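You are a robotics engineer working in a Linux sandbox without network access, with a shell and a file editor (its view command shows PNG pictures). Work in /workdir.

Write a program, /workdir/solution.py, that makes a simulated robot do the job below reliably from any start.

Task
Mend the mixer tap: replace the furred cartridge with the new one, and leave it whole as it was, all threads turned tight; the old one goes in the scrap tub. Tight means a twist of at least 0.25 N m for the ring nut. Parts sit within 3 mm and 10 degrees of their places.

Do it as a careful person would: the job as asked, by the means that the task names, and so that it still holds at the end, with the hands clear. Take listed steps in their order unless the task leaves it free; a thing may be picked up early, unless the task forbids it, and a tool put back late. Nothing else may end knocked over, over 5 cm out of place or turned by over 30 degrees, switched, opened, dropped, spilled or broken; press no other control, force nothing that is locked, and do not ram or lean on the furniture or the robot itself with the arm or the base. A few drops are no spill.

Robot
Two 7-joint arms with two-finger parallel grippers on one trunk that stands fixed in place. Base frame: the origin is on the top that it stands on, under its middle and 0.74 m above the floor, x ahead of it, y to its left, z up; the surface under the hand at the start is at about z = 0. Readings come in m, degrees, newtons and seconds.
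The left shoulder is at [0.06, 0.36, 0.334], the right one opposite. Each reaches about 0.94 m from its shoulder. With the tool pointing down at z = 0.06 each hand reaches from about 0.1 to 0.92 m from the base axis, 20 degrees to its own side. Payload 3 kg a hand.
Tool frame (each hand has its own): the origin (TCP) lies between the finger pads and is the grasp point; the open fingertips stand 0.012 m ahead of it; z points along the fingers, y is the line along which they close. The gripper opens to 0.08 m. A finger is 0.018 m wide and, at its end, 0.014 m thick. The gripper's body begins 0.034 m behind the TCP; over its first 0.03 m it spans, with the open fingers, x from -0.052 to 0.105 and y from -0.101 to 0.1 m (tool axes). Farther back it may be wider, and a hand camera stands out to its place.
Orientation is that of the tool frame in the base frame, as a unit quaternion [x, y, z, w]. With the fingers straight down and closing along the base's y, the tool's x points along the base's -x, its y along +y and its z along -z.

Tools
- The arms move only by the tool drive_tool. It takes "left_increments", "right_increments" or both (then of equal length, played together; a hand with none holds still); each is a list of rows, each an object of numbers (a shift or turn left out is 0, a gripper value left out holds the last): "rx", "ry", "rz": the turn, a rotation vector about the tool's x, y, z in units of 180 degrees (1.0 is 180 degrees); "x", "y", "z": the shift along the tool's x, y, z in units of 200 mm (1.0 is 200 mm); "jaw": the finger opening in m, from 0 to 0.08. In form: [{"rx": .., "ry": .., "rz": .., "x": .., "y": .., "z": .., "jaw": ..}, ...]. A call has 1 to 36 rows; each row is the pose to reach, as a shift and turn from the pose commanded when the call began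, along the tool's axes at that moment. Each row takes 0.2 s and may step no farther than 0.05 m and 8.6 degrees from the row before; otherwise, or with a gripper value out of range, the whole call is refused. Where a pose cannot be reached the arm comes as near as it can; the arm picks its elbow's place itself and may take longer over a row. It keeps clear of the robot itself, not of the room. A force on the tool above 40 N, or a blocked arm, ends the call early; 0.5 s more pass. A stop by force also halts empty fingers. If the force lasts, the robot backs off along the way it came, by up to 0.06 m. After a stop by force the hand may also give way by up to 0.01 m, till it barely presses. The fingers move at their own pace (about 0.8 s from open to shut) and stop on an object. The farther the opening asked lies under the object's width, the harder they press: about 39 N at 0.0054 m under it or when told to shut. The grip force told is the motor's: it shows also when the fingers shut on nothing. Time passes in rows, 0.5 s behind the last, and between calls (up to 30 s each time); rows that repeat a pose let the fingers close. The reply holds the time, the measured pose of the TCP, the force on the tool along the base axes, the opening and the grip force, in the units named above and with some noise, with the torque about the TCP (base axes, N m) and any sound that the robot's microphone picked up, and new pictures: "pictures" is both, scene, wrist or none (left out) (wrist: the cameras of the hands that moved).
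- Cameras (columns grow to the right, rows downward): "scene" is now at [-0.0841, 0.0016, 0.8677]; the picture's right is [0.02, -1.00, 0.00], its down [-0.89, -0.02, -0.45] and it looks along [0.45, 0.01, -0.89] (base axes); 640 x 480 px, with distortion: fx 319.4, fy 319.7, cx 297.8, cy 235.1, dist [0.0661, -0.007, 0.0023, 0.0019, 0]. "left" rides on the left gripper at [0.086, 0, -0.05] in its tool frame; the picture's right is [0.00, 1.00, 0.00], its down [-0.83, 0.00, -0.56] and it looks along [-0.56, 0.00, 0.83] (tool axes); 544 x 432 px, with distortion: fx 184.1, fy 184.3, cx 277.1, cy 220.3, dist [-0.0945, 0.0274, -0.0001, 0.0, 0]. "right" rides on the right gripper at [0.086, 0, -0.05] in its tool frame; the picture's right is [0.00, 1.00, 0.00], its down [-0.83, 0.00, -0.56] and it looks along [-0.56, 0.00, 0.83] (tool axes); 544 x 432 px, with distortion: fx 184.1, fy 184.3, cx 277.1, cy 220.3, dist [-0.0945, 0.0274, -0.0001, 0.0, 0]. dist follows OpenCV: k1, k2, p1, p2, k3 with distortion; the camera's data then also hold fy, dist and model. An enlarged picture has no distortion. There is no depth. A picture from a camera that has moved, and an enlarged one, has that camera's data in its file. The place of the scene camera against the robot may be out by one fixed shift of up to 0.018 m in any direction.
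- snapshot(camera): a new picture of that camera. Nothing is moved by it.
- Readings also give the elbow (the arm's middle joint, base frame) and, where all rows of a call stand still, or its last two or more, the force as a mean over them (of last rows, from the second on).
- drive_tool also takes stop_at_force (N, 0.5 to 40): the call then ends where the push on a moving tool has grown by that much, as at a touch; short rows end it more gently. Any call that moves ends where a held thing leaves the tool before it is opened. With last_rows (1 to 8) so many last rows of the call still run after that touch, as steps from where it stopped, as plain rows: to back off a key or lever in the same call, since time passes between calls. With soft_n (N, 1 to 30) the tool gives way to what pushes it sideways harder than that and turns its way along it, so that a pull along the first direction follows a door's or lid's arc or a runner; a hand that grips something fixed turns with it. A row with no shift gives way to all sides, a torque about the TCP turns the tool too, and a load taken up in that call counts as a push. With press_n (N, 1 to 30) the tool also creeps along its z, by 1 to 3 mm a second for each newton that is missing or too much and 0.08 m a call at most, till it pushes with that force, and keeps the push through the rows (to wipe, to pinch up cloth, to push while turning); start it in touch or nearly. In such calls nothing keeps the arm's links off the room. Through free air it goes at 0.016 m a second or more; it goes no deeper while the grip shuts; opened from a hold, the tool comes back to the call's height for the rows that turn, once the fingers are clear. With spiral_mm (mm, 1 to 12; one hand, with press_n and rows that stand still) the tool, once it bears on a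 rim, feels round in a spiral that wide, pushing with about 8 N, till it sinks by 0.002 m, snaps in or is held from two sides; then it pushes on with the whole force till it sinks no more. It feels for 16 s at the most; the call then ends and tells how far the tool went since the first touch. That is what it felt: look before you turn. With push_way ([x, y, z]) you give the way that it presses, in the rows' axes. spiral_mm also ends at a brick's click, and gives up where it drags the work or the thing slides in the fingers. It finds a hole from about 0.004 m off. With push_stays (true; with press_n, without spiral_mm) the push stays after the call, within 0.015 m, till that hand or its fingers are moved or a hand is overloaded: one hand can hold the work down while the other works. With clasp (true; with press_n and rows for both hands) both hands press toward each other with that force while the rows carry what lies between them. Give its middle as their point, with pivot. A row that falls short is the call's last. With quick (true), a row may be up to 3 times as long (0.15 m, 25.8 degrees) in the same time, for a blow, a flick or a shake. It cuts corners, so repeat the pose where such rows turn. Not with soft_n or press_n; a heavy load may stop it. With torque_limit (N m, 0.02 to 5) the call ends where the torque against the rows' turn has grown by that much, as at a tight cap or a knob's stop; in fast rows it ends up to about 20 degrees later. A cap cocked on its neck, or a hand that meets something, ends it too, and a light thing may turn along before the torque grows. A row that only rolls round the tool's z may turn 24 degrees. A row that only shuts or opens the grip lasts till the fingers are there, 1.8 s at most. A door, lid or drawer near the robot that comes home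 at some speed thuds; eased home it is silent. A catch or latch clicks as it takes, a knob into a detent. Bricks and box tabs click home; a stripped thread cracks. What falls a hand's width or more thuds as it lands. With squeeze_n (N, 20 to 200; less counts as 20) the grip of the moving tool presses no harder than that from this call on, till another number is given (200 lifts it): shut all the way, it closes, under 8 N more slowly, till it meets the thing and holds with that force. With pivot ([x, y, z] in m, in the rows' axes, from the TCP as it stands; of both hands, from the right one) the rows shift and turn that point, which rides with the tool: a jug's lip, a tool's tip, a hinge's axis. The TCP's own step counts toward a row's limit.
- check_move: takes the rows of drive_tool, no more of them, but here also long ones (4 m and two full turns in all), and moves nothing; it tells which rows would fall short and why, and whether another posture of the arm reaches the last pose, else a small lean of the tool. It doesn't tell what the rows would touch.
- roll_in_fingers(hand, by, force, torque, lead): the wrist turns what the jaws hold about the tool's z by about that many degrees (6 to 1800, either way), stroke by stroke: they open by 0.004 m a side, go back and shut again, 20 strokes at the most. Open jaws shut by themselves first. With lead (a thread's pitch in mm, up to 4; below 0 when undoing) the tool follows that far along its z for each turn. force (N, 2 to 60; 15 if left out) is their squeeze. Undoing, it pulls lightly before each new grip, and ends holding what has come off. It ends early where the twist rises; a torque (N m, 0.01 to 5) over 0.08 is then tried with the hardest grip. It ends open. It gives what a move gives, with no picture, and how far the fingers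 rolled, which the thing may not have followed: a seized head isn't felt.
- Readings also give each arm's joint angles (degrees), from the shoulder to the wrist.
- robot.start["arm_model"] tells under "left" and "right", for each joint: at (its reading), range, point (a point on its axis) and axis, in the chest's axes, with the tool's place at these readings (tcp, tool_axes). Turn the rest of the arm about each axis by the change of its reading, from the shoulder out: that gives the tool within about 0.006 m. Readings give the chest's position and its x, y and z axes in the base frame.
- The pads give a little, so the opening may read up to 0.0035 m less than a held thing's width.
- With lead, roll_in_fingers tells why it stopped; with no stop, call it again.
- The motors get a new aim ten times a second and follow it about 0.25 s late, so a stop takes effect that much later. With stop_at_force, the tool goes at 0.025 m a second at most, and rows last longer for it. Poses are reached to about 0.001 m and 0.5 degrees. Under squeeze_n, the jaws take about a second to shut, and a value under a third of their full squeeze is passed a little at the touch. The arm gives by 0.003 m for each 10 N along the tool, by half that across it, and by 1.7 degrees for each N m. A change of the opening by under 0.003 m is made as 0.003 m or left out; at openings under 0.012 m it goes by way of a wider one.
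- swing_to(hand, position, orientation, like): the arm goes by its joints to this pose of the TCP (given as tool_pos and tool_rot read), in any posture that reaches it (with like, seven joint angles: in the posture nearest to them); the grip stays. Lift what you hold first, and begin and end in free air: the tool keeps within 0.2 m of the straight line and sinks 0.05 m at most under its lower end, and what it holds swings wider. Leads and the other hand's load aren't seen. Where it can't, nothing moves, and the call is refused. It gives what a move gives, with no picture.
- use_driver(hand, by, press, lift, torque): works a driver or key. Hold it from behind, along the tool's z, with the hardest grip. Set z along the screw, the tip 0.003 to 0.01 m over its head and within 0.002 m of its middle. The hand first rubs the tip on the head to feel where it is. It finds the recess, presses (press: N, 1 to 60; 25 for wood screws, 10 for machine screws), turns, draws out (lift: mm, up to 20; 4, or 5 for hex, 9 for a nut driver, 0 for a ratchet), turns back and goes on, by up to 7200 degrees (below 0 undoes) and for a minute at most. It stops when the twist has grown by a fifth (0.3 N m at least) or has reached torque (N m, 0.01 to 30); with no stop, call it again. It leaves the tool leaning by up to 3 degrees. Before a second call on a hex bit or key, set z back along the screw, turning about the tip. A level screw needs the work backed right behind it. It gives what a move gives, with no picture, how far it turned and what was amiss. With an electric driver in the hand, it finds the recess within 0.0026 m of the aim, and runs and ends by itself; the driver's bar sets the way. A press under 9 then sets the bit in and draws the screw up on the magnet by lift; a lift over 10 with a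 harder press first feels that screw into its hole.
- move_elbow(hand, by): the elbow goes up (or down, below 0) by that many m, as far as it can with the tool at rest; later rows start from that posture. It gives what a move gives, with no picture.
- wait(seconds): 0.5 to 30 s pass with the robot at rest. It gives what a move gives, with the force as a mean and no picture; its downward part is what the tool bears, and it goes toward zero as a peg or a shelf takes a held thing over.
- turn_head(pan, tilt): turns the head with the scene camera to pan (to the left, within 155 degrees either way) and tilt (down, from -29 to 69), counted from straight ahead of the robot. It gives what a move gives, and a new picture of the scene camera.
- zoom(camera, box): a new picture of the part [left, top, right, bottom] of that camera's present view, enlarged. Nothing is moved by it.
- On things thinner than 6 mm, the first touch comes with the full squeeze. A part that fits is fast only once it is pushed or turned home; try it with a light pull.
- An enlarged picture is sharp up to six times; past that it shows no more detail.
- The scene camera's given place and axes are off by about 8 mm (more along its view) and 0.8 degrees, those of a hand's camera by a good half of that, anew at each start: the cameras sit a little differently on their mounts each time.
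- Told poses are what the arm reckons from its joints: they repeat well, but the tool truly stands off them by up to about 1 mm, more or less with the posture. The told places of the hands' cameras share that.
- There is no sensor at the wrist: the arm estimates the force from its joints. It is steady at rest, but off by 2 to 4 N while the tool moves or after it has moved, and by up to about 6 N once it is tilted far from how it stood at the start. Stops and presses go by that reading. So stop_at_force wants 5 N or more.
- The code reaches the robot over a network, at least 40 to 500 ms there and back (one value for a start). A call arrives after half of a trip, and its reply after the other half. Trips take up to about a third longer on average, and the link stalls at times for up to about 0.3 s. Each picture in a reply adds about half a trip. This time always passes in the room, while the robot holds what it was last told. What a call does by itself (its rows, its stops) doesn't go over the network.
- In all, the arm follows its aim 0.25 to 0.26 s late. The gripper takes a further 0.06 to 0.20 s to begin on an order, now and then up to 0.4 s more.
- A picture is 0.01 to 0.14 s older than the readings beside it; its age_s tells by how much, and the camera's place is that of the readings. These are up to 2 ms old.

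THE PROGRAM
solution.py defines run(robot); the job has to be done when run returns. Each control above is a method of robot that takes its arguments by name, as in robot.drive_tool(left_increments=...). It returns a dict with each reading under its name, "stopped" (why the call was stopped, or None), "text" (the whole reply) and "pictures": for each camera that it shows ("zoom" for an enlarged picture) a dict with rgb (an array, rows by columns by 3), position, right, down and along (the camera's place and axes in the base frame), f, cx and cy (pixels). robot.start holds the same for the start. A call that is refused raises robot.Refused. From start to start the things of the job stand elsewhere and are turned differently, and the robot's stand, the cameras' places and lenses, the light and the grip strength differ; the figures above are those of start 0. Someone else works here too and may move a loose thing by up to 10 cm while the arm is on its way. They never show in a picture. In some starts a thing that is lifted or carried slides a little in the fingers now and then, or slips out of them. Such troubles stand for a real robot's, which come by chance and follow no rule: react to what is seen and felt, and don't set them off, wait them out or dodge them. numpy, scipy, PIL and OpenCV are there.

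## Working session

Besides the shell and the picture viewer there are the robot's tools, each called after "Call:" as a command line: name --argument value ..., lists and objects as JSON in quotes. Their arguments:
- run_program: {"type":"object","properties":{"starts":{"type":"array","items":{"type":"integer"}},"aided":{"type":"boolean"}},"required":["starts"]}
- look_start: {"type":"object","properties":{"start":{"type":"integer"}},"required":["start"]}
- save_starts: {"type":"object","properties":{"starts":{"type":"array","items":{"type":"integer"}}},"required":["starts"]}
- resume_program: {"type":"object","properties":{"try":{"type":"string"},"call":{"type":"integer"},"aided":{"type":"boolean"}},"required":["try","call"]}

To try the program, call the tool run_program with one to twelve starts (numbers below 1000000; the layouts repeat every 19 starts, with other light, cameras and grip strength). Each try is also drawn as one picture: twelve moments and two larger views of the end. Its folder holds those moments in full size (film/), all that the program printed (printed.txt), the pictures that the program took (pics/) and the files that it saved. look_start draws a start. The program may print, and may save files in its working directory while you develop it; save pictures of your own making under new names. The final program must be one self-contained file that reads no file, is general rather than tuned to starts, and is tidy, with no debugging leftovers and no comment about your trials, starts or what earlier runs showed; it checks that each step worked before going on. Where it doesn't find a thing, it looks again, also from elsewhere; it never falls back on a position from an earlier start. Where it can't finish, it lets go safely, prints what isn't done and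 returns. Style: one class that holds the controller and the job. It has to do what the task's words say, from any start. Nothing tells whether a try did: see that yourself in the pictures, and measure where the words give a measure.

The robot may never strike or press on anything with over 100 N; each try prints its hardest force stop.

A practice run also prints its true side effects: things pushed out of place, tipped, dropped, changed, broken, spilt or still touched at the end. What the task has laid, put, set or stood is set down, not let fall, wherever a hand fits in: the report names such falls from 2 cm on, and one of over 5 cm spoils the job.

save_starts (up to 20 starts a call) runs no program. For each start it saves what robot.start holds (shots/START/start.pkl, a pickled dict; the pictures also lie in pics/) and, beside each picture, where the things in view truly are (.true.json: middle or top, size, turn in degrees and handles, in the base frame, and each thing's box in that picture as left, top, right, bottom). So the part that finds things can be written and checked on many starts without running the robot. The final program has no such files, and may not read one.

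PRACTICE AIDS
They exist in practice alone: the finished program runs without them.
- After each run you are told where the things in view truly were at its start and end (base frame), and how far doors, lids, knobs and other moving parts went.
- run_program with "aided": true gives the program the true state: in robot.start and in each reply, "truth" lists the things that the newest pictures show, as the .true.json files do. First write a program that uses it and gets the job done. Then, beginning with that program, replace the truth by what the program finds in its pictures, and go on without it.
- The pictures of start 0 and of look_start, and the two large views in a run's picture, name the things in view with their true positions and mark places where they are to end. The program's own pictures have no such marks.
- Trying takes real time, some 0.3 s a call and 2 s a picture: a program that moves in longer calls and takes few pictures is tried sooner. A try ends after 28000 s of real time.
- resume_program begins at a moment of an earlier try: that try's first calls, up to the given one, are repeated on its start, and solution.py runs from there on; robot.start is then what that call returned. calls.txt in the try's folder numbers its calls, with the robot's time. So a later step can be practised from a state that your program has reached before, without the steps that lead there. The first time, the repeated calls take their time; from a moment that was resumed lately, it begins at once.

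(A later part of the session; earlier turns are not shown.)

```bash
cd /workdir; sed -n 560,1110p src/tap.py
```

```text
        return (fit[0] - 0.27) * sum(len(contours(picture, name, fit[1])[0]) for picture in pictures)

    shifts = grid(*[span(reach, min(reach / 9, 0.003))] * 2, [0])
    fits = [search(pictures, name, places, shifts, LEVEL, 12) for places in rests(name, point)]
    return by_mark(pictures, name, max(fits, key=evidence))


def propped(pictures, name, point):
    """The score and place of a part at about a point of the top, where it rests or leans on something."""
    at_rest = identify(pictures, name, point, 0.018)
    fit = best_of([refine(pictures, name, at_rest[1], FREE)], at_rest)
    if at_rest[0] < SURE:
        shifts = grid(span(0.009, 0.003), span(0.009, 0.003), span(0.016, 0.004) + 0.012)
        for _ in range(2):
            places = [turned(name, fit[1], turn) for turn in grid(span(45, 9), span(45, 9), [0])]
            places += [fit[1] @ frame(yaw=spin) for spin in range(0, PARTS[name]['period'], 6)]
            fit = best_of([search(pictures, name, places, shifts, FREE, 8)], fit)
        at_rest = identify(pictures, name, np.r_[centre_of(name, fit[1])[:2], point[2]], 0.009)
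    alike = fit[1][:3, 2] @ at_rest[1][:3, 2] > 0.99 and np.linalg.norm((fit[1] - at_rest[1])[:3, 3]) < 0.005
    if at_rest[0] > fit[0] - (0.15 if alike else 0.04):
        return max(fit[0], at_rest[0]), at_rest[1]
    return by_mark(pictures, name, fit)


def tumbled(pictures, name, point):
    """The score and place of a part whose centre is near a point, whichever way its axis stands."""
    upright = frame(point - [0, 0, PARTS[name]['height'] / 2])
    turns = [apply(frame(yaw=heading), (tilt, 0, 0)) for tilt in range(0, 181, 12)
             for heading in np.arange(0, 360, 12 / max(np.sin(np.radians(tilt)), 0.03))]
    shifts = grid(*[span(0.028, 0.004)] * 3)
    return by_mark(pictures, name, search(pictures, name, [turned(name, upright, turn) for turn in turns], shifts, FREE, 16))


# ---------------------------------------------------------------- the job

class TapMender:
    """Strips the tap, swaps the cartridge and builds the tap up again. A step that fails raises RuntimeError."""

    def __init__(self, robot):
        self.robot = robot
        self.now = dict(robot.start)
        self.aim = self.at = None       # the commanded tool frame and pose
        self.mount = MOUNT              # the hand camera in the tool frame
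        self.lens = self.table = None   # a plain picture of the hand camera, and the table's colour in it
        self.bare = np.zeros(CELLS.shape[:2], bool)
        self.where = {}                 # places of the things that stand somewhere
        self.lost = {}                  # last known points of the parts that are not where they were
        self.on_tap = ['old cartridge'] + COVERS
        self.held = self.grasp = self.grasp_seen = None
        self.held_width = 0.0
        self.taken_at = SHOULDER        # where the held part was taken
        self.tried = []                 # grasp poses that have failed
        self.way_back = []              # poses that lead back from where the arm was last stopped
        self.snapped = False
        self.resync()

    # ---- readings and motion

    def ask(self, control, **arguments):
        try:
            reply = getattr(self.robot, control)(**arguments)
        except self.robot.Refused as refusal:
            raise RuntimeError(f'{control} was refused: {refusal}') from refusal
        self.now.update({key: value for key, value in reply.items() if key.startswith(('right_', 'left_'))})
        self.snapped |= 'snap' in reply['text'].partition('heard:')[2]
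        return reply

    def tool(self, hand='right'):
        return nudge(self.now[hand + '_tool_pos'], Rotation.from_quat(self.now[hand + '_tool_rot']).as_rotvec())

    def resync(self):
        self.aim = self.tool()
        self.at = pose_of(self.aim, bearing(self.aim[:3, 3]) + 14 - self.now['right_joint angles'][6])

    def drive(self, *goals, step=0.03, turn=8.0, rest=0, jaw=None, **how):
        """Moves through the goals; tells whether a stop that was asked for ended the move."""
        poses = between(self.at, goals, step, turn)
        poses += poses[-1:] * rest
        while poses:
            count = 1
            while count < min(36, len(poses)) and abs(poses[count][3] - self.at[3]) < 165:
                count += 1
            start, batch, poses = self.at, poses[:count], poses[count:]
            reply = self.ask('drive_tool', right_increments=increments(self.aim, batch, jaw), **how)
            short = 'out of reach' in reply['text']
            if "on the row's line" in reply['text']:
                self.at = np.r_[batch[-1][:2], self.tool()[2, 3], batch[-1][3:]]
                self.aim = tool_frame(self.at)
            elif reply['stopped'] or short:
                self.resync()
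            else:
                self.at, self.aim = batch[-1], tool_frame(batch[-1])
            self.feel_hold(reply)
            if short or (reply['stopped'] and not how):
                passed = apart(np.array(batch), self.at, 0.004).argmin()
                self.way_back = [start, *batch][passed::-1][:4]
                raise RuntimeError('the arm was stopped on its way: ' + (reply['stopped'] or 'out of reach'))
            if reply['stopped']:
                return True
        return False

    def feel_hold(self, reply):
        name = self.held
        if name and ('left the tool' in reply['text'] or self.now['right_gripper_width'] < 0.6 * self.held_width):
            self.held, self.lost[name] = None, self.tool()[:3, 3]
            self.ask('wait', seconds=2)
            self.resync()
            raise RuntimeError(f'the {name} slipped out of the fingers')

    def jaws(self, opening, rest=0):
        """Moves the fingers, once more if a stop has halted them; returns their opening."""
        for _ in range(2):
            if not self.ask('drive_tool', right_increments=[{'jaw': float(opening)}] * (1 + rest))['stopped']:
                break
            self.resync()
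        return self.now['right_gripper_width']

    def settle(self):
        """Takes out what the tool still stands off its commanded place."""
        goal = self.at
        for _ in range(3):
            error = self.tool()[:3, 3] - goal[:3]
            if np.linalg.norm(error[:2]) < 0.0004 and abs(error[2]) < 0.001:
                break
            self.aim[:3, 3] += 0.7 * error
            self.drive(goal, rest=1)

    def raise_elbow(self):
        """Brings the elbow back over the line from shoulder to hand, from which turning the hand swings it."""
        if abs(within(frame([*SHOULDER, 0], bearing(self.at)), self.now['right_elbow'])[1]) > 0.07:
            goal = self.at
            reply = self.ask('move_elbow', hand='right', by=0.2)
            self.resync()
            self.feel_hold(reply)
            self.drive(goal)

    def unwind(self):
        """Swings the empty arm to its plain posture, high over the tap, once its upper joints have wound against each other."""
        if self.held or 'wall' not in self.where or abs(self.now['right_joint angles'][2]) < 45:
            return
        tap = self.where['tap']
        with suppress(RuntimeError):  # the job can also be done in the wound posture
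            self.travel(np.r_[tap[:2, 3], 0.36, yaw_of(tap), 0], 0.08)
            like = self.now['right_joint angles'] * np.array([0, 0, 0, 1, 0, 1, 1]) + np.r_[bearing(self.at), np.zeros(6)]
            self.ask('swing_to', hand='right', position=self.now['right_tool_pos'], orientation=self.now['right_tool_rot'],
                     like=like.tolist())
        self.resync()

    def follow(self, way, jaw=None):
        self.drive(*way[:-1], jaw=jaw)
        self.raise_elbow()
        self.drive(way[-1], rest=1)

    def descend(self, pose, near, force, step):
        """Goes straight down toward a pose till the tool bears; tells whether it got as near as asked."""
        for _ in range(6):
            before = self.tool()[2, 3]
            self.drive(raised(pose, -0.003), step=step, stop_at_force=force)
            if self.tool()[2, 3] - pose[2] < near:
                return True
            if before - self.tool()[2, 3] < 0.0007:
                break
        return False

    def reaches(self, goals):
        poses = between(self.at, goals, 1.0, 60)
        poses = poses[::-(len(poses) // 36 + 1)][::-1]
        return 'every row is in reach' in self.ask('check_move', right_increments=increments(self.aim, poses))['text']

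    def park_left(self):
        start = self.tool('left')
        here = np.r_[start[:3, 3], yaw_of(start), 0]
        goal = np.array([0.36, 0.86, max(here[2], 0.48), 60, 0])
        poses = between(here, [np.r_[here[:2], goal[2], here[3:]], goal], 0.04, 8)
        self.ask('drive_tool', left_increments=increments(start, poses))

    # ---- keeping clear

    def boxes(self, skip=()):
        boxes = []
        for name, place in self.where.items():
            if name not in skip:
                boxes += [(place, box) for box in FIXTURES[name]] if name in FIXTURES else [box_round(name, place)]
        return boxes

    def spacing(self, points, skip=()):
        """How far the points lie beside and over each thing's boxes (below 0: within)."""
        beside, over = [np.ones(points.shape[:-1])], [np.ones(points.shape[:-1])]
        for place, (x0, x1, y0, y1, _, top) in self.boxes(skip):
            x, y, z = np.moveaxis(within(place, points), -1, 0)
            x, y = np.maximum(x0 - x, x - x1), np.maximum(y0 - y, y - y1)
            beside.append(np.hypot(x.clip(0), y.clip(0)) + np.maximum(x, y).clip(None, 0))
            over.append(z - top)
        return np.array(beside), np.array(over)

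    def hand_points(self, pose, jaw, laden=False):
        fingers = [(x, side * (jaw / 2 + out), z) for x in (-0.009, 0, 0.009) for side in (-1, 1)
                   for out, z in ((0, 0.012), (0.007, 0.012), (0.014, 0.012), (0.02, -0.005), (0.027, -0.02))]
        fingers += [(x, y, 0.012) for x in (-0.009, 0.009) for y in np.linspace(-jaw / 2, jaw / 2, 13)]
        load = apply(self.grasp, outline(self.held)) if laden and self.held else np.zeros((0, 3))
        hand = tool_frame(pose)
        wrist = frame(apply(hand, (0, 0, -0.15)), bearing(pose))
        return np.r_[apply(hand, np.r_[fingers, BODY, load]), apply(wrist, FOREARM)]

    def gap(self, pose, jaw, skip=()):
        """The least distance of the hand from the things."""
        beside, over = self.spacing(self.hand_points(pose, jaw), skip)
        return (np.hypot(beside.clip(0), over.clip(0)) + np.maximum(beside, over).clip(None, 0)).min()

    def route(self, goal, then=()):
        """A way to the goal that passes over all things, or None. A load is carried as low as they allow."""
        for via in ([], [np.r_[0.38, -0.08, self.at[2:4], 0], np.r_[0.38, -0.08, goal[2:4], 0]]):
            way = np.array([self.at, *between(self.at, [*via, goal], 0.03, 8)])
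            jaw = self.now['right_gripper_width'] if self.held else 0.08
            points = np.array([self.hand_points(pose, jaw, laden=True) for pose in way])
            beside, over = self.spacing(points, ['wall'])
            ahead = points[..., 0].max(1)
            if ahead.max() > max(ahead[0], self.where['wall'][0, 3] - 0.02):
                continue
            lift = np.where(beside < 0.02, 0.012 - over, -1).max((0, 2))
            lift = np.maximum(lift, (0.045 if self.held else 0.09) - points[..., 2].min(1))
            heights = ndimage.maximum_filter1d(way[:, 2] + (lift if self.held else lift.clip(0)), 3)
            way[:, 2] = np.minimum(np.maximum.accumulate(heights), np.maximum.accumulate(heights[::-1])[::-1])
            if way[:, 2].max() < 0.55 and self.reaches([*way, goal, *then]):
                return [*way, goal]
        return None

    def travel(self, goal, jaw=None):
        way = self.route(goal)
        if way is None:
            raise RuntimeError(f'there is no free way to {np.round(goal[:3], 3)}')
        self.follow(way, jaw)

    def support(self, points):
        """The height of the level top under the points: the tap's block, the tub's floor or the table."""
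        on_block = (abs(within(self.where['tap'], points)[..., :2]) < (0.05, 0.065)).all(-1)
        in_tub = (abs(within(self.where['tub'], points)[..., :2]) < 0.058).all(-1)
        return np.where(on_block, 0.035, np.where(in_tub, 0.004, 0.0))

    def table_top(self):
        """Each cell's distance from the edge of the table, as far as that has been seen."""
        patches, count = ndimage.label(ndimage.binary_opening(self.bare, iterations=2))
        top = np.zeros(self.bare.shape, np.uint8)
        if count:
            largest = patches == np.bincount(patches.ravel())[1:].argmax() + 1
            cv2.fillConvexPoly(top, cv2.convexHull(cv2.findNonZero(largest.astype(np.uint8))), 1)
        return ndimage.distance_transform_edt(top) * CELL

    def on_table(self, point):
        return ndimage.map_coordinates(self.table_top(), (point - CELLS[0, 0])[:2, None] / CELL, order=0)[0] > 0.03

    def place_wall(self):
        """Takes the wall to stand right behind the leaflet, or behind the farthest table top that has been seen."""
        seen = CELLS[self.table_top() > 0][:, 0]
        self.where['wall'] = frame((seen.max(initial=self.where['leaflet'][0, 3] + 0.1), 0, 0))

    # ---- seeing

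    def picture(self, shot):
        return dict(as_picture(shot, self.tool() @ self.mount), table=self.table, tool=self.tool(), tap=self.where['tap'])

    def wide(self):
        self.lens = self.ask('snapshot', camera='right')['pictures']['right']
        if self.table is None:
            self.table = table_colour(self.picture(self.lens))
        return self.picture(self.lens)

    def close(self, point, half):
        """An enlarged picture of what lies within half of a point."""
        whole = self.picture(self.lens)
        size = np.array(whole['rgb'].shape[1::-1])
        reach = np.minimum(max(half * scale_at(whole, frame(point)), 36) * size / size[1], size / 2)
        middle = np.clip(project(whole, point), reach, size - reach)
        box = [int(edge) for edge in (*(middle - reach), *(middle + reach))]
        return self.picture(self.ask('zoom', camera='right', box=box)['pictures']['zoom'])

    def close_up(self, name, place, margin=0.015):
        centre = centre_of(name, place)
        return self.close(centre, min(np.linalg.norm(apply(place, outline(name)) - centre, axis=1).max(), 0.05) + margin)

    def look_from(self, poses):
        """Brings the empty hand to the first of the poses that is free; tells whether there was one."""
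        for pose in poses:
            way = at_ease(pose) and self.gap(pose, 0.08) > 0.025 and self.route(pose)
            if way:
                self.follow(way, 0.08)
                return True
        return False

    def look_down(self, point, height, leans=(0, 15, 30)):
        """Brings the camera over a point; tells whether it could."""
< truncated 100 characters >))
        offsets = ((rise, yaw, lean, apply(tool_frame([0, 0, 0, yaw, lean]), self.mount[:3, 3]))
                   for rise, lean, yaw in grid((0, 0.05, 0.1), leans, yaws))
        return self.look_from(np.r_[np.r_[point[:2], height + rise] - offset, yaw, lean]
                              for rise, yaw, lean, offset in offsets)

    def look_aslant(self, point):
        """Moves the camera from over a point to where it sees that from one side; tells whether it could."""
        sides = [(-0.09, 0, 0), (0, 0.09, 0), (0, -0.09, 0), (-0.05, 0.05, 0), (-0.05, -0.05, 0)]
        shifts = apply(frame(yaw=self.at[3]), sides)
        return self.look_from(pose for pose in self.at + np.pad(shifts, ((0, 0), (0, 2)))
                              if self.in_view(as_picture(self.lens, tool_frame(pose) @ self.mount), point[None])[0])

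    def in_view(self, picture, points):
        """Which points the picture shows, with no known thing, nor the hand, in front of them."""
        eye, (width, height) = picture['camera'][:3, 3], picture['rgb'].shape[1::-1]
        pixels = project(picture, points)
        shown = ((pixels > 8) & (pixels < (width - 8, 0.59 * height))).all(-1)
        shown &= np.linalg.norm(points - eye, axis=-1) < 0.6
        load = [box_round(self.held, self.tool() @ self.grasp)] if self.held else []
        for place, box in self.boxes(['wall']) + load:
            start, end = within(place, points[shown]), within(place, eye)
            sides = np.reshape(box, (3, 2)).T + [(-0.008, -0.008, -0.008), (0.008, 0.008, 0.002)]
            cross = (sides[:, None] - start) / (end - start + 1e-12)
            shown[shown] = cross.min(0).max(1).clip(0) > cross.max(0).min(1).clip(None, 1)
        return shown

    def watch(self):
        """Looks round from where the hand is: notes the bare table, and the loose things that have been moved."""
        picture = self.wide()
        score, tub = spot(picture, 'tub', self.where['tub'][:3, 3], (0.12, 0.12))
        if score > 0.8:
            self.where['tub'] = tub
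        for name in [name for name in PARTS if name in self.where and name not in self.on_tap]:
            points = apply(self.where[name], model(name)[2][0][1])
            if sample(tones(picture)['bare'], project(picture, points)).mean() > 0.75:
                self.lose(name)
        shown = self.in_view(picture, CELLS)
        self.bare[shown] = sample(tones(picture)['bare'], project(picture, CELLS[shown])) > 0.5
        self.place_wall()
        return picture

    def lose(self, name):
        self.lost[name] = centre_of(name, self.where.pop(name))
        if name in self.on_tap:
            self.on_tap.remove(name)

    def suspects(self, picture, name):
        """The points of a picture at which something unknown lies, the likeliest for the part first."""
        tops = self.support(CELLS)
        points = CELLS + (tops[..., None] + 0.008) * [0, 0, 1]
        seen = {tone: sample(fit, project(picture, points)) for tone, fit in tones(picture).items()}
        odd = 1 - np.select([tops > 0.02, tops > 0], [seen['wood'], seen['grey']], seen['bare'])
        clear_of_robot = (range_from((0, 0)) > 0.09) & (range_from(SHOULDER) > 0.13) & (range_from(LEFT_SHOULDER) > 0.13)
        odd *= self.in_view(picture, points) & clear_of_robot & (self.table_top() > 0.01)
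        size = PARTS[name]['width'] / 3 / CELL
        odd = ndimage.gaussian_filter(odd * (0.15 + seen[SHAPES[name][0][0]]), size)
        peaks = (odd == ndimage.maximum_filter(odd, 9)) & (odd > 0.06)
        points = points[peaks] - [0, 0, 0.008]
        likely = odd[peaks] / (1 + (np.linalg.norm(points[:, :2] - self.lost[name][:2], axis=1) / 0.25) ** 2)
        return points[np.argsort(-likely)[:4]]

    def possible(self, name, place):
        """Whether a part can be at a place: it is not sunk in the table or the tap's body, nor a drawing on the leaflet."""
        centre = centre_of(name, place)
        x, y, z = within(self.where['tap'], np.r_[apply(place, outline(name)), [centre]]).T
        back, across, _ = within(self.where['leaflet'], centre)
        return z.min() > -0.005 and (np.hypot(x, y)[z < 0.09] > 0.019).all() and (back < -0.094 or abs(across) > 0.21)

    def accept(self, name, fit, least):
        """Notes a lost part's place if the fit is good enough; tells whether it is."""
        if fit[0] > least and self.possible(name, fit[1]):
            self.where[name] = fit[1]
            del self.lost[name]
        return name in self.where

    def inspect(self, name, point, expected=None):
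        """Looks closely at a point and notes the part's place if it lies there; returns the pictures that show it."""
        if not self.look_down(point, point[2] + PARTS[name]['height'] + 0.13):
            return []
        middle, half = point + [0, 0, 0.012], 0.1 if name == 'handle' else PARTS[name]['height'] / 2 + 0.04
        pictures = [self.close(middle, half)]
        fit = (0, None) if expected is None else by_mark(pictures, name, refine(pictures, name, expected, LEVEL))
        if self.accept(name, fit, SURE):
            return pictures
        if identify(pictures, name, point, 0.018)[0] > FAINT:
            if self.look_aslant(middle):
                pictures.append(self.close(middle, half))
            if self.accept(name, propped(pictures, name, point), GOOD):
                return pictures
        return pictures if self.accept(name, fit, FAIR) else []

    def find(self, name):
        """Finds a loose part: where it was, from one outlook after the other, or caught on the tap."""
        if name in self.where:
            place = self.where[name]
            self.lose(name)
            pictures = self.inspect(name, self.under(name, place), place)
            if pictures:
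                return pictures
        last = within(self.where['tap'], self.lost[name])
        if last[2] > 0.1 and np.hypot(*last[:2]) < 0.05 and self.find_on_tap(name):
            return []
        for regions in self.hiding_places(name):
            for place in self.sift(name, regions, FAINT):
                pictures = self.inspect(name, self.under(name, place))
                if pictures:
                    return pictures
        for point in apply(self.where['tap'], [(0, 0, 0.16), (0, -0.05, 0.055), (0, 0.05, 0.055)]):
            if self.look_down(point, 0.3):
                pictures = [self.close(point, 0.07)]
                if self.look_aslant(point + [0, 0, 0.03]):
                    pictures.append(self.close(point, 0.07))
                if self.accept(name, tumbled(pictures, name, point), 0.6):
                    return pictures
        raise RuntimeError(f'the {name} is nowhere to be seen')

    def find_lost(self):
        """Finds all parts that have been dropped or moved, so that the hand can keep clear of them."""
        while self.lost and not self.held:
            self.find(next(iter(self.lost)))

    def hiding_places(self, name):
        """Goes from one outlook to the next, and last to the tub; yields the regions in view where the part may be."""
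        last = self.lost[name][:2]
        outlooks = sorted(OUTLOOKS, key=lambda outlook: np.linalg.norm(outlook - last))
        for outlook, height in [(last, 0.33)] + [(outlook, 0.4) for outlook in outlooks]:
            if self.look_down(outlook, height, (20, 30, 0)):
                yield [(point, 0.06 if name == 'handle' else 0.03) for point in self.suspects(self.watch(), name)]
        floor = self.where['tub'][:3, 3] + [0, 0, 0.004]
        if self.look_down(floor, 0.22):
            yield [(floor, 0.048)]

    def sift(self, name, regions, least):
        """Enlarges each region (point, reach); returns the places at which the part may lie, best first."""
        fits = []
        for point, reach in regions:
            picture = self.close(point + [0, 0, 0.01], reach + PARTS[name]['height'] / 2 + 0.02)
            score, place = identify([picture], name, point, reach)
            if score > least and self.possible(name, place):
                fits.append((score, place))
                if score > SURE:
                    break
        return [place for _, place in sorted(fits, key=lambda fit: -fit[0])]

    def under(self, name, place):
        """The point on which a part at a place rests: on a level top, or up on the tap."""
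        centre, lowest = centre_of(name, place), apply(place, outline(name))[:, 2].min()
        return np.r_[centre[:2], lowest if lowest > 0.08 else self.support(centre)]

    def find_on_tap(self, name):
        """Looks at the tap from two sides and notes the part's place if it rests there, seated or not."""
        seat, pictures = self.seat(name), []
        height = max(PARTS[name]['seat'] + PARTS[name]['height'], 0.174) + 0.05
        for yaw in sorted((0, 90), key=lambda yaw: abs(yaw - self.at[3])):
            self.travel(np.r_[seat[:2, 3], height, yaw_of(seat) + yaw, 0], 0.08)
            pictures.append(self.close_up(name, seat, 0.025))
        fit = refine(pictures, name, seat, UPRIGHT)
        places = [seat @ frame(yaw=yaw) for yaw in range(0, PARTS[name]['period'] or 1, 10)]
        shifts = grid(span(0.009, 0.003), span(0.009, 0.003), np.arange(0, 0.05, 0.003))
        if self.accept(name, best_of([search(pictures, name, places, shifts, FREE, 8)], fit), GOOD):
            self.on_tap.append(name)
        return name in self.on_tap

    def look(self, name, earlier=()):
        """Measures a part anew from where the hand is; tells whether it lies about where it was."""
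        place = self.where[name]
        pictures = [self.close_up(name, place)]
        shifts = grid(span(0.009, 0.003), span(0.009, 0.003), [0])
        score, seen = best_of([search(pictures, name, [place], shifts, LEVEL, 3)], refine(pictures, name, place, LEVEL))
        if earlier and score > FAINT:
            joint = refine([*pictures, *earlier], name, seen, UPRIGHT)
            score, seen = joint if joint[0] > min(score, GOOD) else (score, seen)
        if score > FAIR:
            self.where[name] = seen
        else:
            self.lose(name)
        return score > FAIR

    def see_grasp(self, reach):
        """The score and place in the tool frame of the held part, sought within reach of where it was last seen."""
        name, tool = self.held, self.tool()
        place = tool @ self.grasp_seen
        pictures = [self.close_up(name, place)]
        x, y, z = tool[:3, :3].T
        freedoms = [(*x, 0, 0, 0), (*y, 0, 0, 0), (*z, 0, 0, 0), (0, 0, 0, *y)]
        spins = [0]
        if PARTS[name]['period'] == 360:
            freedoms, spins = freedoms + [(0, 0, 0, *place[:3, 2])], span(1600 * reach, 10)
        places = [turned(name, place, pitch * y) @ frame(yaw=spin) for pitch in span(2000 * reach, 8) for spin in spins]
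        shifts = grid(span(reach, 0.003), span(reach, 0.003)) @ [x, z]
        freedoms = np.array(freedoms)
        score, place = best_of([search(pictures, name, places, shifts, freedoms)], refine(pictures, name, place, freedoms))
        return score, np.linalg.inv(tool) @ place

    def check_grasp(self):
        """Follows the held part if it has slid in the fingers; returns by how far, or None if it does not show."""
        score, seen = self.see_grasp(0.012)
        if score < FAIR:
            return None
        camera = dict(camera=self.mount, focal=0.1, middle=0, dist=None)
        before, after = (project(camera, apply(grasp, outline(self.held))) for grasp in (self.grasp_seen, seen))
        slid = np.linalg.norm(after - before, axis=1).mean()
        if slid < 0.0005:
            return 0
        centre = centre_of(self.held, seen)
        sight, across = centre - self.mount[:3, 3], centre[0] - centre_of(self.held, self.grasp_seen)[0]
        if abs(across) < 0.004:  # one picture tells depth poorly, and things slide along the fingers
            seen = frame(-sight * across / sight[0]) @ seen
        self.grasp, self.grasp_seen = seen @ np.linalg.inv(self.grasp_seen) @ self.grasp, seen
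        return slid

    # ---- taking and setting down

    def seat(self, name):
        return self.where['tap'] @ frame((0, 0, PARTS[name]['seat']))

    def opening(self, name):
        return min(0.08, PARTS[name]['width'] + 0.024)

    def hover(self, name, place, pose):
        """The pose over a grasp at which the fingers are clear of the part."""
        top = apply(place, outline(name))[:, 2].max()
        return raised(pose, max(top - pose[2], 0) + 0.04)

    def grasp_pose(self, name, place, turn, lean, shift):
        """The pose for taking a part, turned and shifted from across its axis, the fingertips just over its lowest point."""
        tilt = tilt_of(place)
        yaw = np.degrees(np.arctan2(place[1, 2], place[0, 2])) if 8 < tilt < 172 else yaw_of(place)
        by_ends = abs(np.sin(np.radians(tilt)) * np.sin(np.radians(turn))) > 0.72
        level = PARTS[name]['height'] / 2 if by_ends else PARTS[name]['grip' if tilt < 40 else 'waist']
        hand = tool_frame([*apply(frame(apply(place, (0, 0, level)), yaw + turn), (shift, 0, 0)), yaw + turn, lean])
        lowest = apply(place, outline(name))[:, 2].min()
        return raised(pose_of(hand), max(0, lowest + 0.001 - apply(hand, FINGERTIPS)[:, 2].min()))

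    def grasps(self, name, ignored=()):
        """The ways to take a part, as (cost, opening, turn, lean, shift), the best first."""
        place, options = self.where[name], []
        tilt = tilt_of(place)
        turns = range(-180, 180, 90 if name == 'adapter' and not 8 < tilt < 172 else 15)
        if name == 'handle' and tilt > 172:
            turns = [90, -90]
        skip = [*ignored, *(self.on_tap + ['tap'] if name in self.on_tap else [name])]
        leans = (0, 15, 30, 45) if tilt <= 8 else (-30, -15, 0, 15, 30, 45)
        for turn, lean, shift in grid(turns, leans, [0] if name in self.on_tap else span(0.006, 0.006)):
            pose = self.grasp_pose(name, place, turn, lean, shift)
            if not at_ease(pose):
                continue
            grasp = np.linalg.inv(tool_frame(pose)) @ place
            x, y, z = apply(grasp, model(name)[1][:, 0]).T
            breadth = 2 * abs(y[(abs(x) < 0.011) & (z < 0.0125)]).max(initial=0)
            askew = abs(wrap(np.degrees(np.arccos(np.clip(grasp[1, 2], -1, 1))), 90))
            failed = sum(0.1 * (abs(pose[4] - other[4]) < 1) + (apart(pose, other, 0.001) < 0.012) for other in self.tried)
            squared, width = squeezed(name, grasp)
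            cost = abs(turn) / 3 * (tilt <= 8) + 2 * abs(lean) + 2e4 * abs(shift) + askew ** 2 / 2 + 500 * failed
            cost += 5000 * max(0, breadth - width - 0.004) + landing(name, squared)[3]
            for opening, extra in ((min(breadth + 0.024, 0.08), 0), (breadth + 0.008, 40)) if breadth < 0.072 else ():
                gap = self.gap(pose, opening, skip)
                if gap > 0:
                    extra += 2000 * max(0, 0.025 - gap) + 1e5 * max(0, 0.006 - gap)
```

```bash
cd /workdir; sed -n 1110,1660p src/tap.py
```

```text
                    extra += 2000 * max(0, 0.025 - gap) + 1e5 * max(0, 0.006 - gap)
                    options.append((cost + extra, opening, turn, lean, shift))
        return sorted(options)

    def in_the_way(self, name, options):
        """The loose part, if any, that can be moved and bars a much better grasp of a part than the options."""
        def least(choices):
            return choices[0][0] if choices else np.inf

        loose = [other for other in PARTS if other != name and other in self.where and other not in self.on_tap]
        for other in loose if least(options) > 400 else ():
            towers = PARTS[other] is CARTRIDGE and np.linalg.norm((self.where[other] - self.where[name])[:3, 3]) < 0.11
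            bars = towers and not options or least(self.grasps(name, [other])) + 350 < least(options)
            if bars and least(self.grasps(other)) < 400:
                return other
        return None

    def drags(self, name):
        """The ways to draw a part toward free room with a fingertip, as (cost, pose, shift, opening), the best first."""
        points = apply(self.where[name], outline(name))
        touch = np.r_[centre_of(name, self.where[name])[:2], points[:, 2].max()]
        options = []
        for heading, length in grid(range(0, 360, 30), (0.03, 0.06)):
            shift = apply(frame(yaw=heading), (length, 0, 0))
            beside, over = self.spacing(points + np.linspace(0, 1, 7)[:, None, None] * shift, [name])
            room = np.maximum(beside, over + 0.002).min((0, 2))
            if room.min() < min(room[0], 0.004) - 0.001 or room[-1] < room[0] + 0.01 or not self.on_table(touch + shift):
                continue
            for yaw, lean, side, ahead in grid(range(0, 360, 30), (0, 15, 30, 45), (-1, 0, 1), (-0.002, 0.004)):
                tip = apply(tool_frame([0, 0, 0, yaw, lean]), (-0.009 * (lean > 0), 0.047 * side, 0.012))
                pose, opening = pose_of(tool_frame([*touch - tip + ahead * shift / length, yaw, lean])), 0.08 * abs(side)
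                along = (pose + np.r_[part * shift, 0, 0] for part in (0, 0.5, 1))
                gap = at_ease(pose) and min(self.gap(hand, opening, [name]) for hand in along)
                if gap > 0.002:
                    cost = lean / 3000 + opening / 8 + 3 * ahead - room[-1] - 3 * min(gap, 0.02)
                    options.append((cost, pose, shift, opening))
        return sorted(options, key=lambda option: option[0])

    def drag(self, name):
        """Draws a part out of a corner with a fingertip; tells whether there was a way to."""
        for _, pose, shift, opening in self.drags(name)[:60:3]:
            way = self.route(raised(pose, 0.04), [pose, pose + np.r_[shift, 0, 0]])
            if way:
                self.follow(way, opening)
                self.settle()
                self.drive(raised(pose, -0.006), step=0.002, stop_at_force=7)
                self.lose(name)
                self.lost[name] += shift
                self.drive(raised(self.at, -0.002), rest=1)
                self.drive(self.at + np.r_[shift, 0, 0], step=0.004, stop_at_force=15)
                self.resync()
                self.drive(raised(self.at, 0.04), step=0.01)
                return True
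        return False

    def plan_grasp(self, name, options, serves):
        """The best option in reach, with the way to it, or None; if there is one, a grasp that serves the next step."""
        place = self.where[name]
        for choosy in (True, False):
            for cost, opening, *manner in options:
                pose = self.grasp_pose(name, place, *manner)
                grasp = np.linalg.inv(tool_frame(pose)) @ place
                if not choosy or cost < options[0][0] + 300 and serves(name, grasp) is not None:
                    way = self.route(self.hover(name, place, pose), [pose])
                    if way:
                        self.tried.append(pose)
                        return opening, manner, way
        return None

    def get_at(self, name, serves):
        """Finds a part and returns its pictures and a grasp; where it lies too tight, moves it or what is in the way."""
        for _ in range(3):
            pictures = [] if name in self.on_tap else self.find(name)
            options = self.grasps(name)
            other = self.in_the_way(name, options)
            if other:
                self.pick(other)
                self.park()
                self.find_lost()
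                continue
            plan = self.plan_grasp(name, [option for option in options if option[0] < 900], serves)
            if plan is None and name not in self.on_tap and self.drag(name):
                continue
            plan = plan or self.plan_grasp(name, options, serves)
            if plan:
                return pictures, plan
            break
        raise RuntimeError(f'the fingers cannot get at the {name}')

    def pick(self, name, serves=lambda name, grasp: True):
        """Takes a part and lifts it clear, off the tap as well."""
        pictures, (opening, manner, way) = self.get_at(name, serves)
        self.follow(way, opening)
        if not self.look(name, pictures):
            raise RuntimeError(f'the {name} is no longer where it was')
        place = self.where[name]
        if name in self.on_tap and np.linalg.norm(within(self.seat(name), place[:3, 3])) < 0.002:
            place = self.seat(name)
        pose = self.grasp_pose(name, place, *manner)
        self.drive(np.r_[pose[:2], self.at[2], pose[3:]])
        self.settle()
        if self.drive(pose, step=0.005, stop_at_force=10) and not self.descend(raised(pose, 0.003), -0.002, 10, 0.002):
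            raise RuntimeError(f'the fingers met something over the {name}')
        self.settle()
        self.held_width = self.jaws(0, 1)
        grasp, width = squeezed(name, np.linalg.inv(self.tool()) @ place)
        if abs(self.held_width - width) > 0.003:
            raise RuntimeError(f'the fingers did not close on the {name}')
        if name == 'nut' and name in self.on_tap:
            self.unscrew()
        self.held, self.grasp, self.grasp_seen, self.taken_at, self.tried = name, grasp, grasp, pose[:2], []
        del self.where[name]
        if name in self.on_tap:
            self.on_tap.remove(name)
        score, seen = self.see_grasp(0)
        if score > GOOD:
            self.grasp_seen = seen
        self.drive(raised(self.at, 0.012), step=0.003)
        self.rise()

    def rise(self):
        """Lifts the hand straight up till it and its load are over all that is near."""
        points = self.hand_points(self.at, self.now['right_gripper_width'], laden=True)
        beside, over = self.spacing(points)
        lift = max(np.where(beside < 0.005, 0.015 - over, 0).max(), 0.03 - points[:, 2].min())
        if lift > 0.001:
            self.drive(raised(self.at, min(lift, 0.12)), step=0.01)

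    def release(self):
        """Opens the fingers as far as there is room and lifts them clear."""
        name, self.held = self.held, None
        place = self.tool() @ self.grasp
        roomy = self.gap(self.at, self.opening(name), self.on_tap + ['tap'] * (name in self.on_tap)) > 0.003
        self.jaws(self.opening(name) if roomy else PARTS[name]['width'] + 0.008, 1)
        self.where[name] = place
        self.drive(self.hover(name, place, self.at), step=0.012, rest=1)

    def table_spots(self, lean, standing):
        """The spots (cost, x, y, yaw) of bare table that take the held part, those near the tap and roomy first."""
        name, tap = self.held, self.where['tap']
        clear, inland, reach = ndimage.distance_transform_edt(self.bare) * CELL + 0.008, self.table_top(), range_from(SHOULDER)
        usable = (inland > 0.05) & (clear > 0.03) & (self.support(CELLS) == 0)
        usable &= (reach > (0.31 if standing else 0.36)) & (reach < 0.72)
        usable &= (range_from((0, 0)) > 0.2) & (range_from(LEFT_SHOULDER) > 0.29)
        costs = range_from(tap[:2, 3]) + 10 * (0.09 - inland).clip(0)
        points, costs = (cells[::3, ::3][usable[::3, ::3]] for cells in (CELLS, costs))
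        trips = tap[:3, 3] + np.linspace(0.2, 1, 9)[:, None, None] * (points - tap[:3, 3])
        costs += 0.1 * (self.spacing(trips, ['tap', *self.on_tap])[0].min((0, 1)) < 0.045)
        spots, wanted = [], 0.05 if standing and PARTS[name] is not CARTRIDGE else 0.14
        for turn in (0, 30, -30, 60, -60, 90, 120, 150, 180):
            yaw = turn + (yaw_of(tap) - yaw_of(tool_frame([0, 0, 0, 0, lean]) @ self.grasp) if standing else 0)
            edge = points[:, None] + apply(tool_frame([0, 0, 0, yaw, lean]) @ self.grasp, outline(name))
            cells = np.moveaxis((edge - CELLS[0, 0])[..., :2] / CELL, -1, 0)
            room = np.minimum(self.spacing(edge)[0].min(0), ndimage.map_coordinates(clear, cells, order=1)).min(1)
            totals = costs + 10 * (wanted - room).clip(0) + abs(turn) / 1500
            spots += [(total, *point[:2], yaw) for total, point in zip(totals[room > 0.015], points[room > 0.015])]
        return sorted(spots)

    def free_spots(self):
        """Poses for setting the held part down on the table: first those with ample room for the arm, then tighter ones."""
        name = self.held
        lean, height, lacking, _ = landing(name, self.grasp)
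        spots, offered = self.table_spots(lean, not lacking and abs(lean) < 35), [self.taken_at] * 2
        margins = [(self.opening(name), [], 0.007), (0.08, ['tub'] + COVERS, 0.025), (0.08, ['tub', 'tap', *PARTS], 0.06)]
        for share in (1, 0.5):
            for _, x, y, yaw in spots:
                if (np.linalg.norm(np.array(offered) - (x, y), axis=1) < 0.04).sum() < 2:
                    pose = pose_of(tool_frame([x, y, height, yaw, lean]))
                    upright = np.r_[x, y, PARTS[name]['grip'], pose[3], 0]
                    if all(at_ease(hand) and self.gap(hand, jaw, skip) > share * least
                           for hand in (pose, upright) for jaw, skip, least in margins):
                        offered.append((x, y))
                        yield pose

    def tub_poses(self, name, grasp):
        """Poses for laying a part in the tub, with their best first."""
        lean, height, _, _ = landing(name, grasp)
        tub = self.where['tub']
        for x, y in sorted(grid(span(0.02, 0.02), span(0.02, 0.02)), key=np.linalg.norm):
            for turn in (0, 30, -30, 60, -60, 90, 120, 150):
                hand = tool_frame([0, 0, height + 0.004, bearing(tub[:3, 3]) + turn, lean])
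                hand[:2, 3] = (apply(tub, (x, y, 0)) - centre_of(name, hand @ grasp))[:2]
                pose = pose_of(hand)
                inside = abs(within(tub, apply(hand @ grasp, outline(name)))[:, :2]).max() < 0.048
                if inside and at_ease(pose) and self.gap(pose, self.opening(name), [name]) > 0.008:
                    yield pose

    def tub_pose(self, name, grasp):
        return next(self.tub_poses(name, grasp), None)

    def set_down(self, poses):
        """Carries the held part to the best pose in reach, lowers it till it bears and lets go; tells whether it could."""
        name = self.held
        for tolerance in (0.001, 0.001, 0.002, 0.004):
            self.look_round()
            pose, way = next(((pose, way) for pose, _ in zip(poses(), range(40))
                              if (way := self.route(raised(pose, 0.045), [pose, raised(pose, 0.11)]))), (None, None))
            if way is None:
                break
            self.follow(way)
            tub = self.where['tub'][:3, 3]
            slid = self.check_grasp()
            if name == 'old cartridge':
                self.watch()
            if (slid or 0) > tolerance or np.linalg.norm(self.where['tub'][:3, 3] - tub) > 0.012:
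                continue
            self.drive(raised(pose, 0.006), step=0.005, stop_at_force=12)
            if self.descend(pose, 0.025 if slid is None else 0.004 + slid, 7, 0.001):
                self.release()
                return True
            self.rise()
        return False

    def look_round(self):
        """Watches, and takes up the new cartridge's place again if it was moved, as it is tall enough to be hit."""
        picture = self.watch()
        if 'new cartridge' in self.lost:
            points = self.suspects(picture, 'new cartridge')[:2]
            for place in self.sift('new cartridge', [(point, 0.03) for point in points], FAIR)[:1]:
                self.where['new cartridge'] = place
                del self.lost['new cartridge']

    def park(self):
        """Sets the held part on the table and looks where it has come to rest."""
        name = self.held
        if not self.set_down(self.free_spots):
            raise RuntimeError(f'there is no place to set the {name} down')
        place = self.where[name]
        if tilt_of(place) < 3:
            self.where[name] = frame(self.under(name, place), yaw_of(place))
            self.look(name)
        else:
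            self.lose(name)
            self.inspect(name, self.under(name, place))

    # ---- the ring nut

    def nut_pose(self, height, turn):
        """The pose for turning the nut, with the hand's yaw counted from its bearing."""
        axis = self.where['tap'][:3, 3]
        return np.r_[axis[:2], height, bearing(axis) + turn, 0]

    def regrip(self, pose):
        self.jaws(0.062)
        self.drive(pose)
        self.raise_elbow()
        if abs(self.jaws(0, 1) - PARTS['nut']['width']) > 0.003:
            raise RuntimeError('the fingers did not close on the nut')

    def unscrew(self):
        """Turns the nut back, stroke by stroke, till a light pull lifts it."""
        height = self.at[2]
        for _ in range(16):
            self.regrip(self.nut_pose(height, -20))
            height = min(height + 0.0015 * 135 / 360, PARTS['nut']['seat'] + 0.021)
            self.drive(self.nut_pose(height, 115))
            if not self.drive(self.nut_pose(height + 0.006, 115), step=0.002, stop_at_force=8):
                return
            self.drive(self.nut_pose(height, 115))
        raise RuntimeError('the nut does not come off')

    def screw(self):
        """Turns the nut on till it has borne well over the twist that counts as tight in two strokes running."""
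        lowest = PARTS['nut']['seat'] + PARTS['nut']['grip'] - 0.0005
        height, was_tight = lowest + 0.0045, False
        for _ in range(22):
            self.regrip(self.nut_pose(height, 115))
            height = max(height - 0.0015 * 135 / 360, lowest)
            tight = self.drive(self.nut_pose(height - 0.001, -20), turn=6, torque_limit=0.3) and self.tighten() > 0.33
            if tight and was_tight:
                return
            was_tight = tight
        raise RuntimeError('the nut does not turn tight')

    def tighten(self):
        """Turns on in small steps; returns the twist that the nut bore, which goes as the fingers open."""
        twists = []
        while len(twists) < 16 and max(twists, default=0) < 0.65:
            self.drive(self.at - [0, 0, 0, 2, 0], rest=2)
            twists.append(self.now['right_moment'][2])
        self.jaws(0.062, 2)
        return np.mean(sorted(twists)[-2:]) - self.now['right_moment'][2]

    # ---- fitting

    def seat_pose(self, name, grasp):
        """The pose that puts a part, so held, on its seat; None if the grasp does not serve for that."""
        x, _, z = grasp[:3, 3]
        if tilt_of(grasp) < 175 or abs(x) > 0.005 or not -0.004 < z - PARTS[name]['grip'] < 0.005:
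            return None
        for yaw in sorted(range(-180, 180, PARTS[name]['period'] or 30), key=abs) if PARTS[name]['period'] < 360 else [0]:
            pose = pose_of(self.seat(name) @ frame(yaw=yaw) @ np.linalg.inv(grasp))
            if at_ease(pose) and self.gap(pose, self.opening(name), ['tap', name, *self.on_tap]) > 0.02:
                return pose
        return None

    def press(self, height):
        """Pushes straight down, firmly enough to send a push fit home at that height of the tool, and eases off."""
        if not self.drive(raised(self.at, height - self.at[2] - 0.021), step=0.001, stop_at_force=30):
            self.drive(raised(self.at, self.tool()[2, 3] - self.at[2]), step=0.005)

    def push_home(self, name):
        """Presses on a part's top with the fingertips, which stand astride its hole."""
        place, top = self.where[name], PARTS[name]['height'] + 0.012
        pose = np.r_[place[:2, 3], place[2, 3] + top, self.at[3], 0]
        self.drive(raised(pose, 0.03), rest=1, jaw={'dome': 0.034, 'ring': 0.014}.get(name, 0.002))
        self.settle()
        self.drive(raised(pose, 0.002), step=0.005, stop_at_force=12)
        self.press(PARTS[name]['seat'] + top)
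        self.drive(raised(pose, 0.03), step=0.01)

    def insert(self):
        """Brings the held part over the tap, lowers it onto its seat and presses it home; tells whether it could."""
        name = self.held
        top = max([0.135] + [PARTS[below]['seat'] + PARTS[below]['height'] for below in self.on_tap])
        over = top - PARTS[name]['seat']
        self.look_round()
        for _ in range(3):
            pose = self.seat_pose(name, self.grasp)
            way = pose is not None and self.route(raised(pose, over + 0.012), [pose])
            if not way:
                return False
            self.follow(way)
            slid = self.check_grasp()
            if not slid:
                break
        if slid != 0:
            return False
        self.drive(raised(pose, over + 0.004), step=0.005)
        self.settle()
        self.snapped = False
        if not self.lower_onto(pose):
            self.drive(self.at, rest=8, press_n=12, spiral_mm=3)
            self.drive(raised(self.at, 0.006), rest=1)
            self.resync()
            if not self.lower_onto(np.r_[self.at[:2], pose[2:]]):
                raise RuntimeError(f'the {name} does not go onto its seat')
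        self.on_tap.append(name)
        return True

    def lower_onto(self, pose):
        """Lowers the held part toward its seat and presses it on; tells whether it went far enough to be let go."""
        name = self.held
        if not self.descend(pose, PARTS[name]['proud'], 10, 0.002):
            return False
        if name != 'nut' and (name != 'ring' or self.tool()[2, 3] > pose[2] + 0.001):
            self.press(pose[2])
        return name == 'nut' or self.tool()[2, 3] < pose[2] + 0.006

    def seated(self, name):
        """Whether the part just put on the tap sits as it should. One that is proud or has not snapped gets a push."""
        for pushed in (False, True):
            self.lose(name)
            if not self.find_on_tap(name):
                return False
            error, period = np.linalg.inv(self.seat(name)) @ self.where[name], PARTS[name]['period']
            turn = wrap(yaw_of(error), period) if period else 0
            if np.hypot(*error[:2, 3]) > 0.0025 or max(abs(turn), tilt_of(error)) > 9:
                return False
            home = abs(error[2, 3]) < 0.0013
            if pushed or name == 'nut' or home and (self.snapped or name not in ('dome', 'handle')):
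                return home
            self.push_home(name)

    # ---- the steps; each tells whether it is done

    def survey(self):
        """Finds the leaflet, the tub and the tap with the scene camera, the arms out of its view."""
        self.park_left()
        self.drive(np.r_[self.at[:2], max(self.at[2], 0.4), self.at[3:]], [0.5, -0.45, 0.42, 0, 0], jaw=0.08)
        regions = {'leaflet': ((0.6, 0, 0), 0.75), 'tub': ((0.33, 0, 0), 0.7), 'tap': ((0.35, 0, 0), 0.55)}
        for pan in (None, 15, -15, 0):
            reply = self.ask('snapshot', camera='scene') if pan is None else self.ask('turn_head', pan=pan, tilt=60)
            picture = as_picture(reply['pictures']['scene'])
            picture['table'] = table_colour(picture)
            for name, (centre, least) in regions.items():
                score, place = spot(picture, name, centre, (0.25, 0.42))
                if score > least:
                    self.where[name] = place
            if all(name in self.where for name in regions):
                self.where.update({name: self.seat(name) for name in self.on_tap})
                self.place_wall()
                return True
        raise RuntimeError('not in view: ' + ', '.join(name for name in regions if name not in self.where))

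    def calibrate(self):
        """Measures the handle from several sides, which gives both the tap's place and the hand camera's mount."""
        marks = np.array([(-0.04, 0, 0.031), (-0.02, 0, 0.031), (0.02, 0, 0.031), (0, 0.02, 0.031), (0, -0.02, 0.031)])
        views = []

        def unpack(values):
            return MOUNT @ nudge(values[:3], values[3:6]), frame([*values[6:8], PARTS['handle']['seat']], values[8])

        def misfit(values):
            mount, handle = unpack(values)
            errors = [(project(dict(picture, camera=picture['tool'] @ mount), apply(handle, marks)) - pixels).ravel()
                      / scale_at(picture, handle) for picture, pixels in views]
            return np.concatenate(errors + [values[:3] / 30, values[3:6] / 50]) * 1000

        if not any(self.look_down(outlook, 0.4, (20, 30, 0)) for outlook in OUTLOOKS[1::-1]):
            raise RuntimeError('the hand cannot get over the table')
        self.wide()
        for ahead, height, yaw in VIEWPOINTS:
            handle = self.seat('handle')
            goal = pose_of(tool_frame([*apply(handle @ frame(yaw=yaw), (ahead, 0, 0))[:2], height, yaw_of(handle) + yaw, 0]))
            way = self.gap(goal, 0.08, self.on_tap) > 0.02 and self.route(goal)
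            if not way:
                continue
            self.follow(way)
            reach = 0.021 if views else 0.045
            picture = self.close(apply(handle, (-0.01, 0, 0.031)), reach + 0.025)
            places = [handle @ frame(yaw=turn) for turn in span(0 if views else 15, 5)]
            shifts = grid(span(reach, 0.003), span(reach, 0.003), span(0.012, 0.012))
            score, seen = search([picture], 'handle', places, shifts, UPRIGHT)
            if score < GOOD:
                continue
            views.append((picture, project(picture, apply(seen, marks))))
            guess = np.r_[np.zeros(6), seen[:2, 3], yaw_of(seen)]
            fit = least_squares(misfit, guess, loss='soft_l1', f_scale=0.3, x_scale='jac')
            self.mount, handle = unpack(fit.x)
            shift = frame(np.r_[handle[:2, 3] - self.where['tap'][:2, 3], 0])
            self.where.update(leaflet=shift @ self.where['leaflet'], tub=shift @ self.where['tub'])
            self.where['tap'] = frame([*handle[:2, 3], 0], yaw_of(handle))
            self.where.update({name: self.seat(name) for name in self.on_tap})
        return len(views) >= 5 and fit.fun.std() < 0.7

    def take_stock(self):
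        """Maps the bare table and finds the new cartridge."""
        self.lost['new cartridge'] = self.where['tap'][:3, 3]
        for outlook in OUTLOOKS[3::-1]:
            if self.look_down(outlook, 0.4, (20, 30, 0)):
                self.look_round()
        self.find_lost()
        return True

    def take_off(self, name):
        if not self.held and not self.stands(name):
            self.pick(name)
        if self.held:
            self.park()
        return self.stands(name)

    def stands(self, name):
        return name in self.where and tilt_of(self.where[name]) < 4 and abs(self.where[name][2, 3]) < 0.002

    def scrap(self, name):
        if self.held not in (None, name):
            self.park()
            return False
        if not self.held and not self.in_tub(name):
            self.pick(name, self.tub_pose)
        if self.held and self.set_down(lambda: self.tub_poses(name, self.grasp)):
            self.watch()
            if name in self.where:
                self.look(name)
        elif self.held:
            self.park()
        return self.in_tub(name)

    def in_tub(self, name):
        if name not in self.where:
            return False
        return abs(within(self.where['tub'], apply(self.where[name], outline(name)))[:, :2]).max() < 0.062

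    def put_on(self, name):
        if not self.held:
            self.pick(name, self.seat_pose)
            if self.insert():
                if name == 'nut':
                    self.held, self.where[name] = None, self.seat(name) @ frame((0, 0, 0.0045))
                    self.screw()
                    self.rise()
                else:
                    self.release()
                return self.seated(name)
        self.park()
        return False

    def withdraw(self):
        self.drive(raised(self.at, 0.06), jaw=0.08)
        return True

    # ---- the whole

    def recover(self):
        """Gets the hand into free air after a step has failed."""
        self.resync()
        if not self.held:
            self.jaws(min(0.08, self.now['right_gripper_width'] + 0.014), 1)
        way, self.way_back = self.way_back, []
        self.drive(*way)
        self.rise()

    def persist(self, step, *arguments):
        """Repeats a step till it is done, from whatever state the last attempt has left."""
        failures, trouble = 0, RuntimeError('it did not come right')
        for _ in range(24):
            try:
                if failures:
                    self.recover()
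                self.unwind()
                self.find_lost()
                if step(*arguments):
                    return
            except RuntimeError as error:
                print(f'Trying again: {error}.')
                failures, trouble = failures + 1, error
                if failures == 12:
                    break
        raise trouble

    def let_go(self):
        """Sets down what the hand holds, on a free spot or else right where it is, and lifts the hand clear."""
        try:
            self.recover()
            if self.held:
                self.set_down(self.free_spots)
        except RuntimeError:
            self.resync()
        try:
            if self.held:
                self.descend(np.r_[self.at[:2], 0.012, self.at[3:]], 0.002, 7, 0.003)
                self.release()
            self.withdraw()
        except RuntimeError as error:
            print(f'The hand may not be clear: {error}.')

    def mend(self):
        steps = [('survey the table', self.survey), ('measure the tap', self.calibrate),
                 ('find the new cartridge', self.take_stock)]
        steps += [(f'take off the {name}', self.take_off, name) for name in reversed(COVERS)]
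        steps += [('scrap the old cartridge', self.scrap, 'old cartridge')]
        steps += [(f'fit the {name}', self.put_on, name) for name in ['new cartridge'] + COVERS]
        steps += [('leave the old cartridge in the tub', self.scrap, 'old cartridge')]
        steps += [('draw the hand clear', self.withdraw)]
        for index, (label, *step) in enumerate(steps):
            try:
                self.persist(*step)
            except RuntimeError as error:
                self.let_go()
                print(f'Could not {label}: {error}. Not done: {", ".join(later[0] for later in steps[index:])}.')
                return
        print('The tap is whole again with the new cartridge in it, and the old one is in the tub.')


def run(robot):
    TapMender(robot).mend()
```

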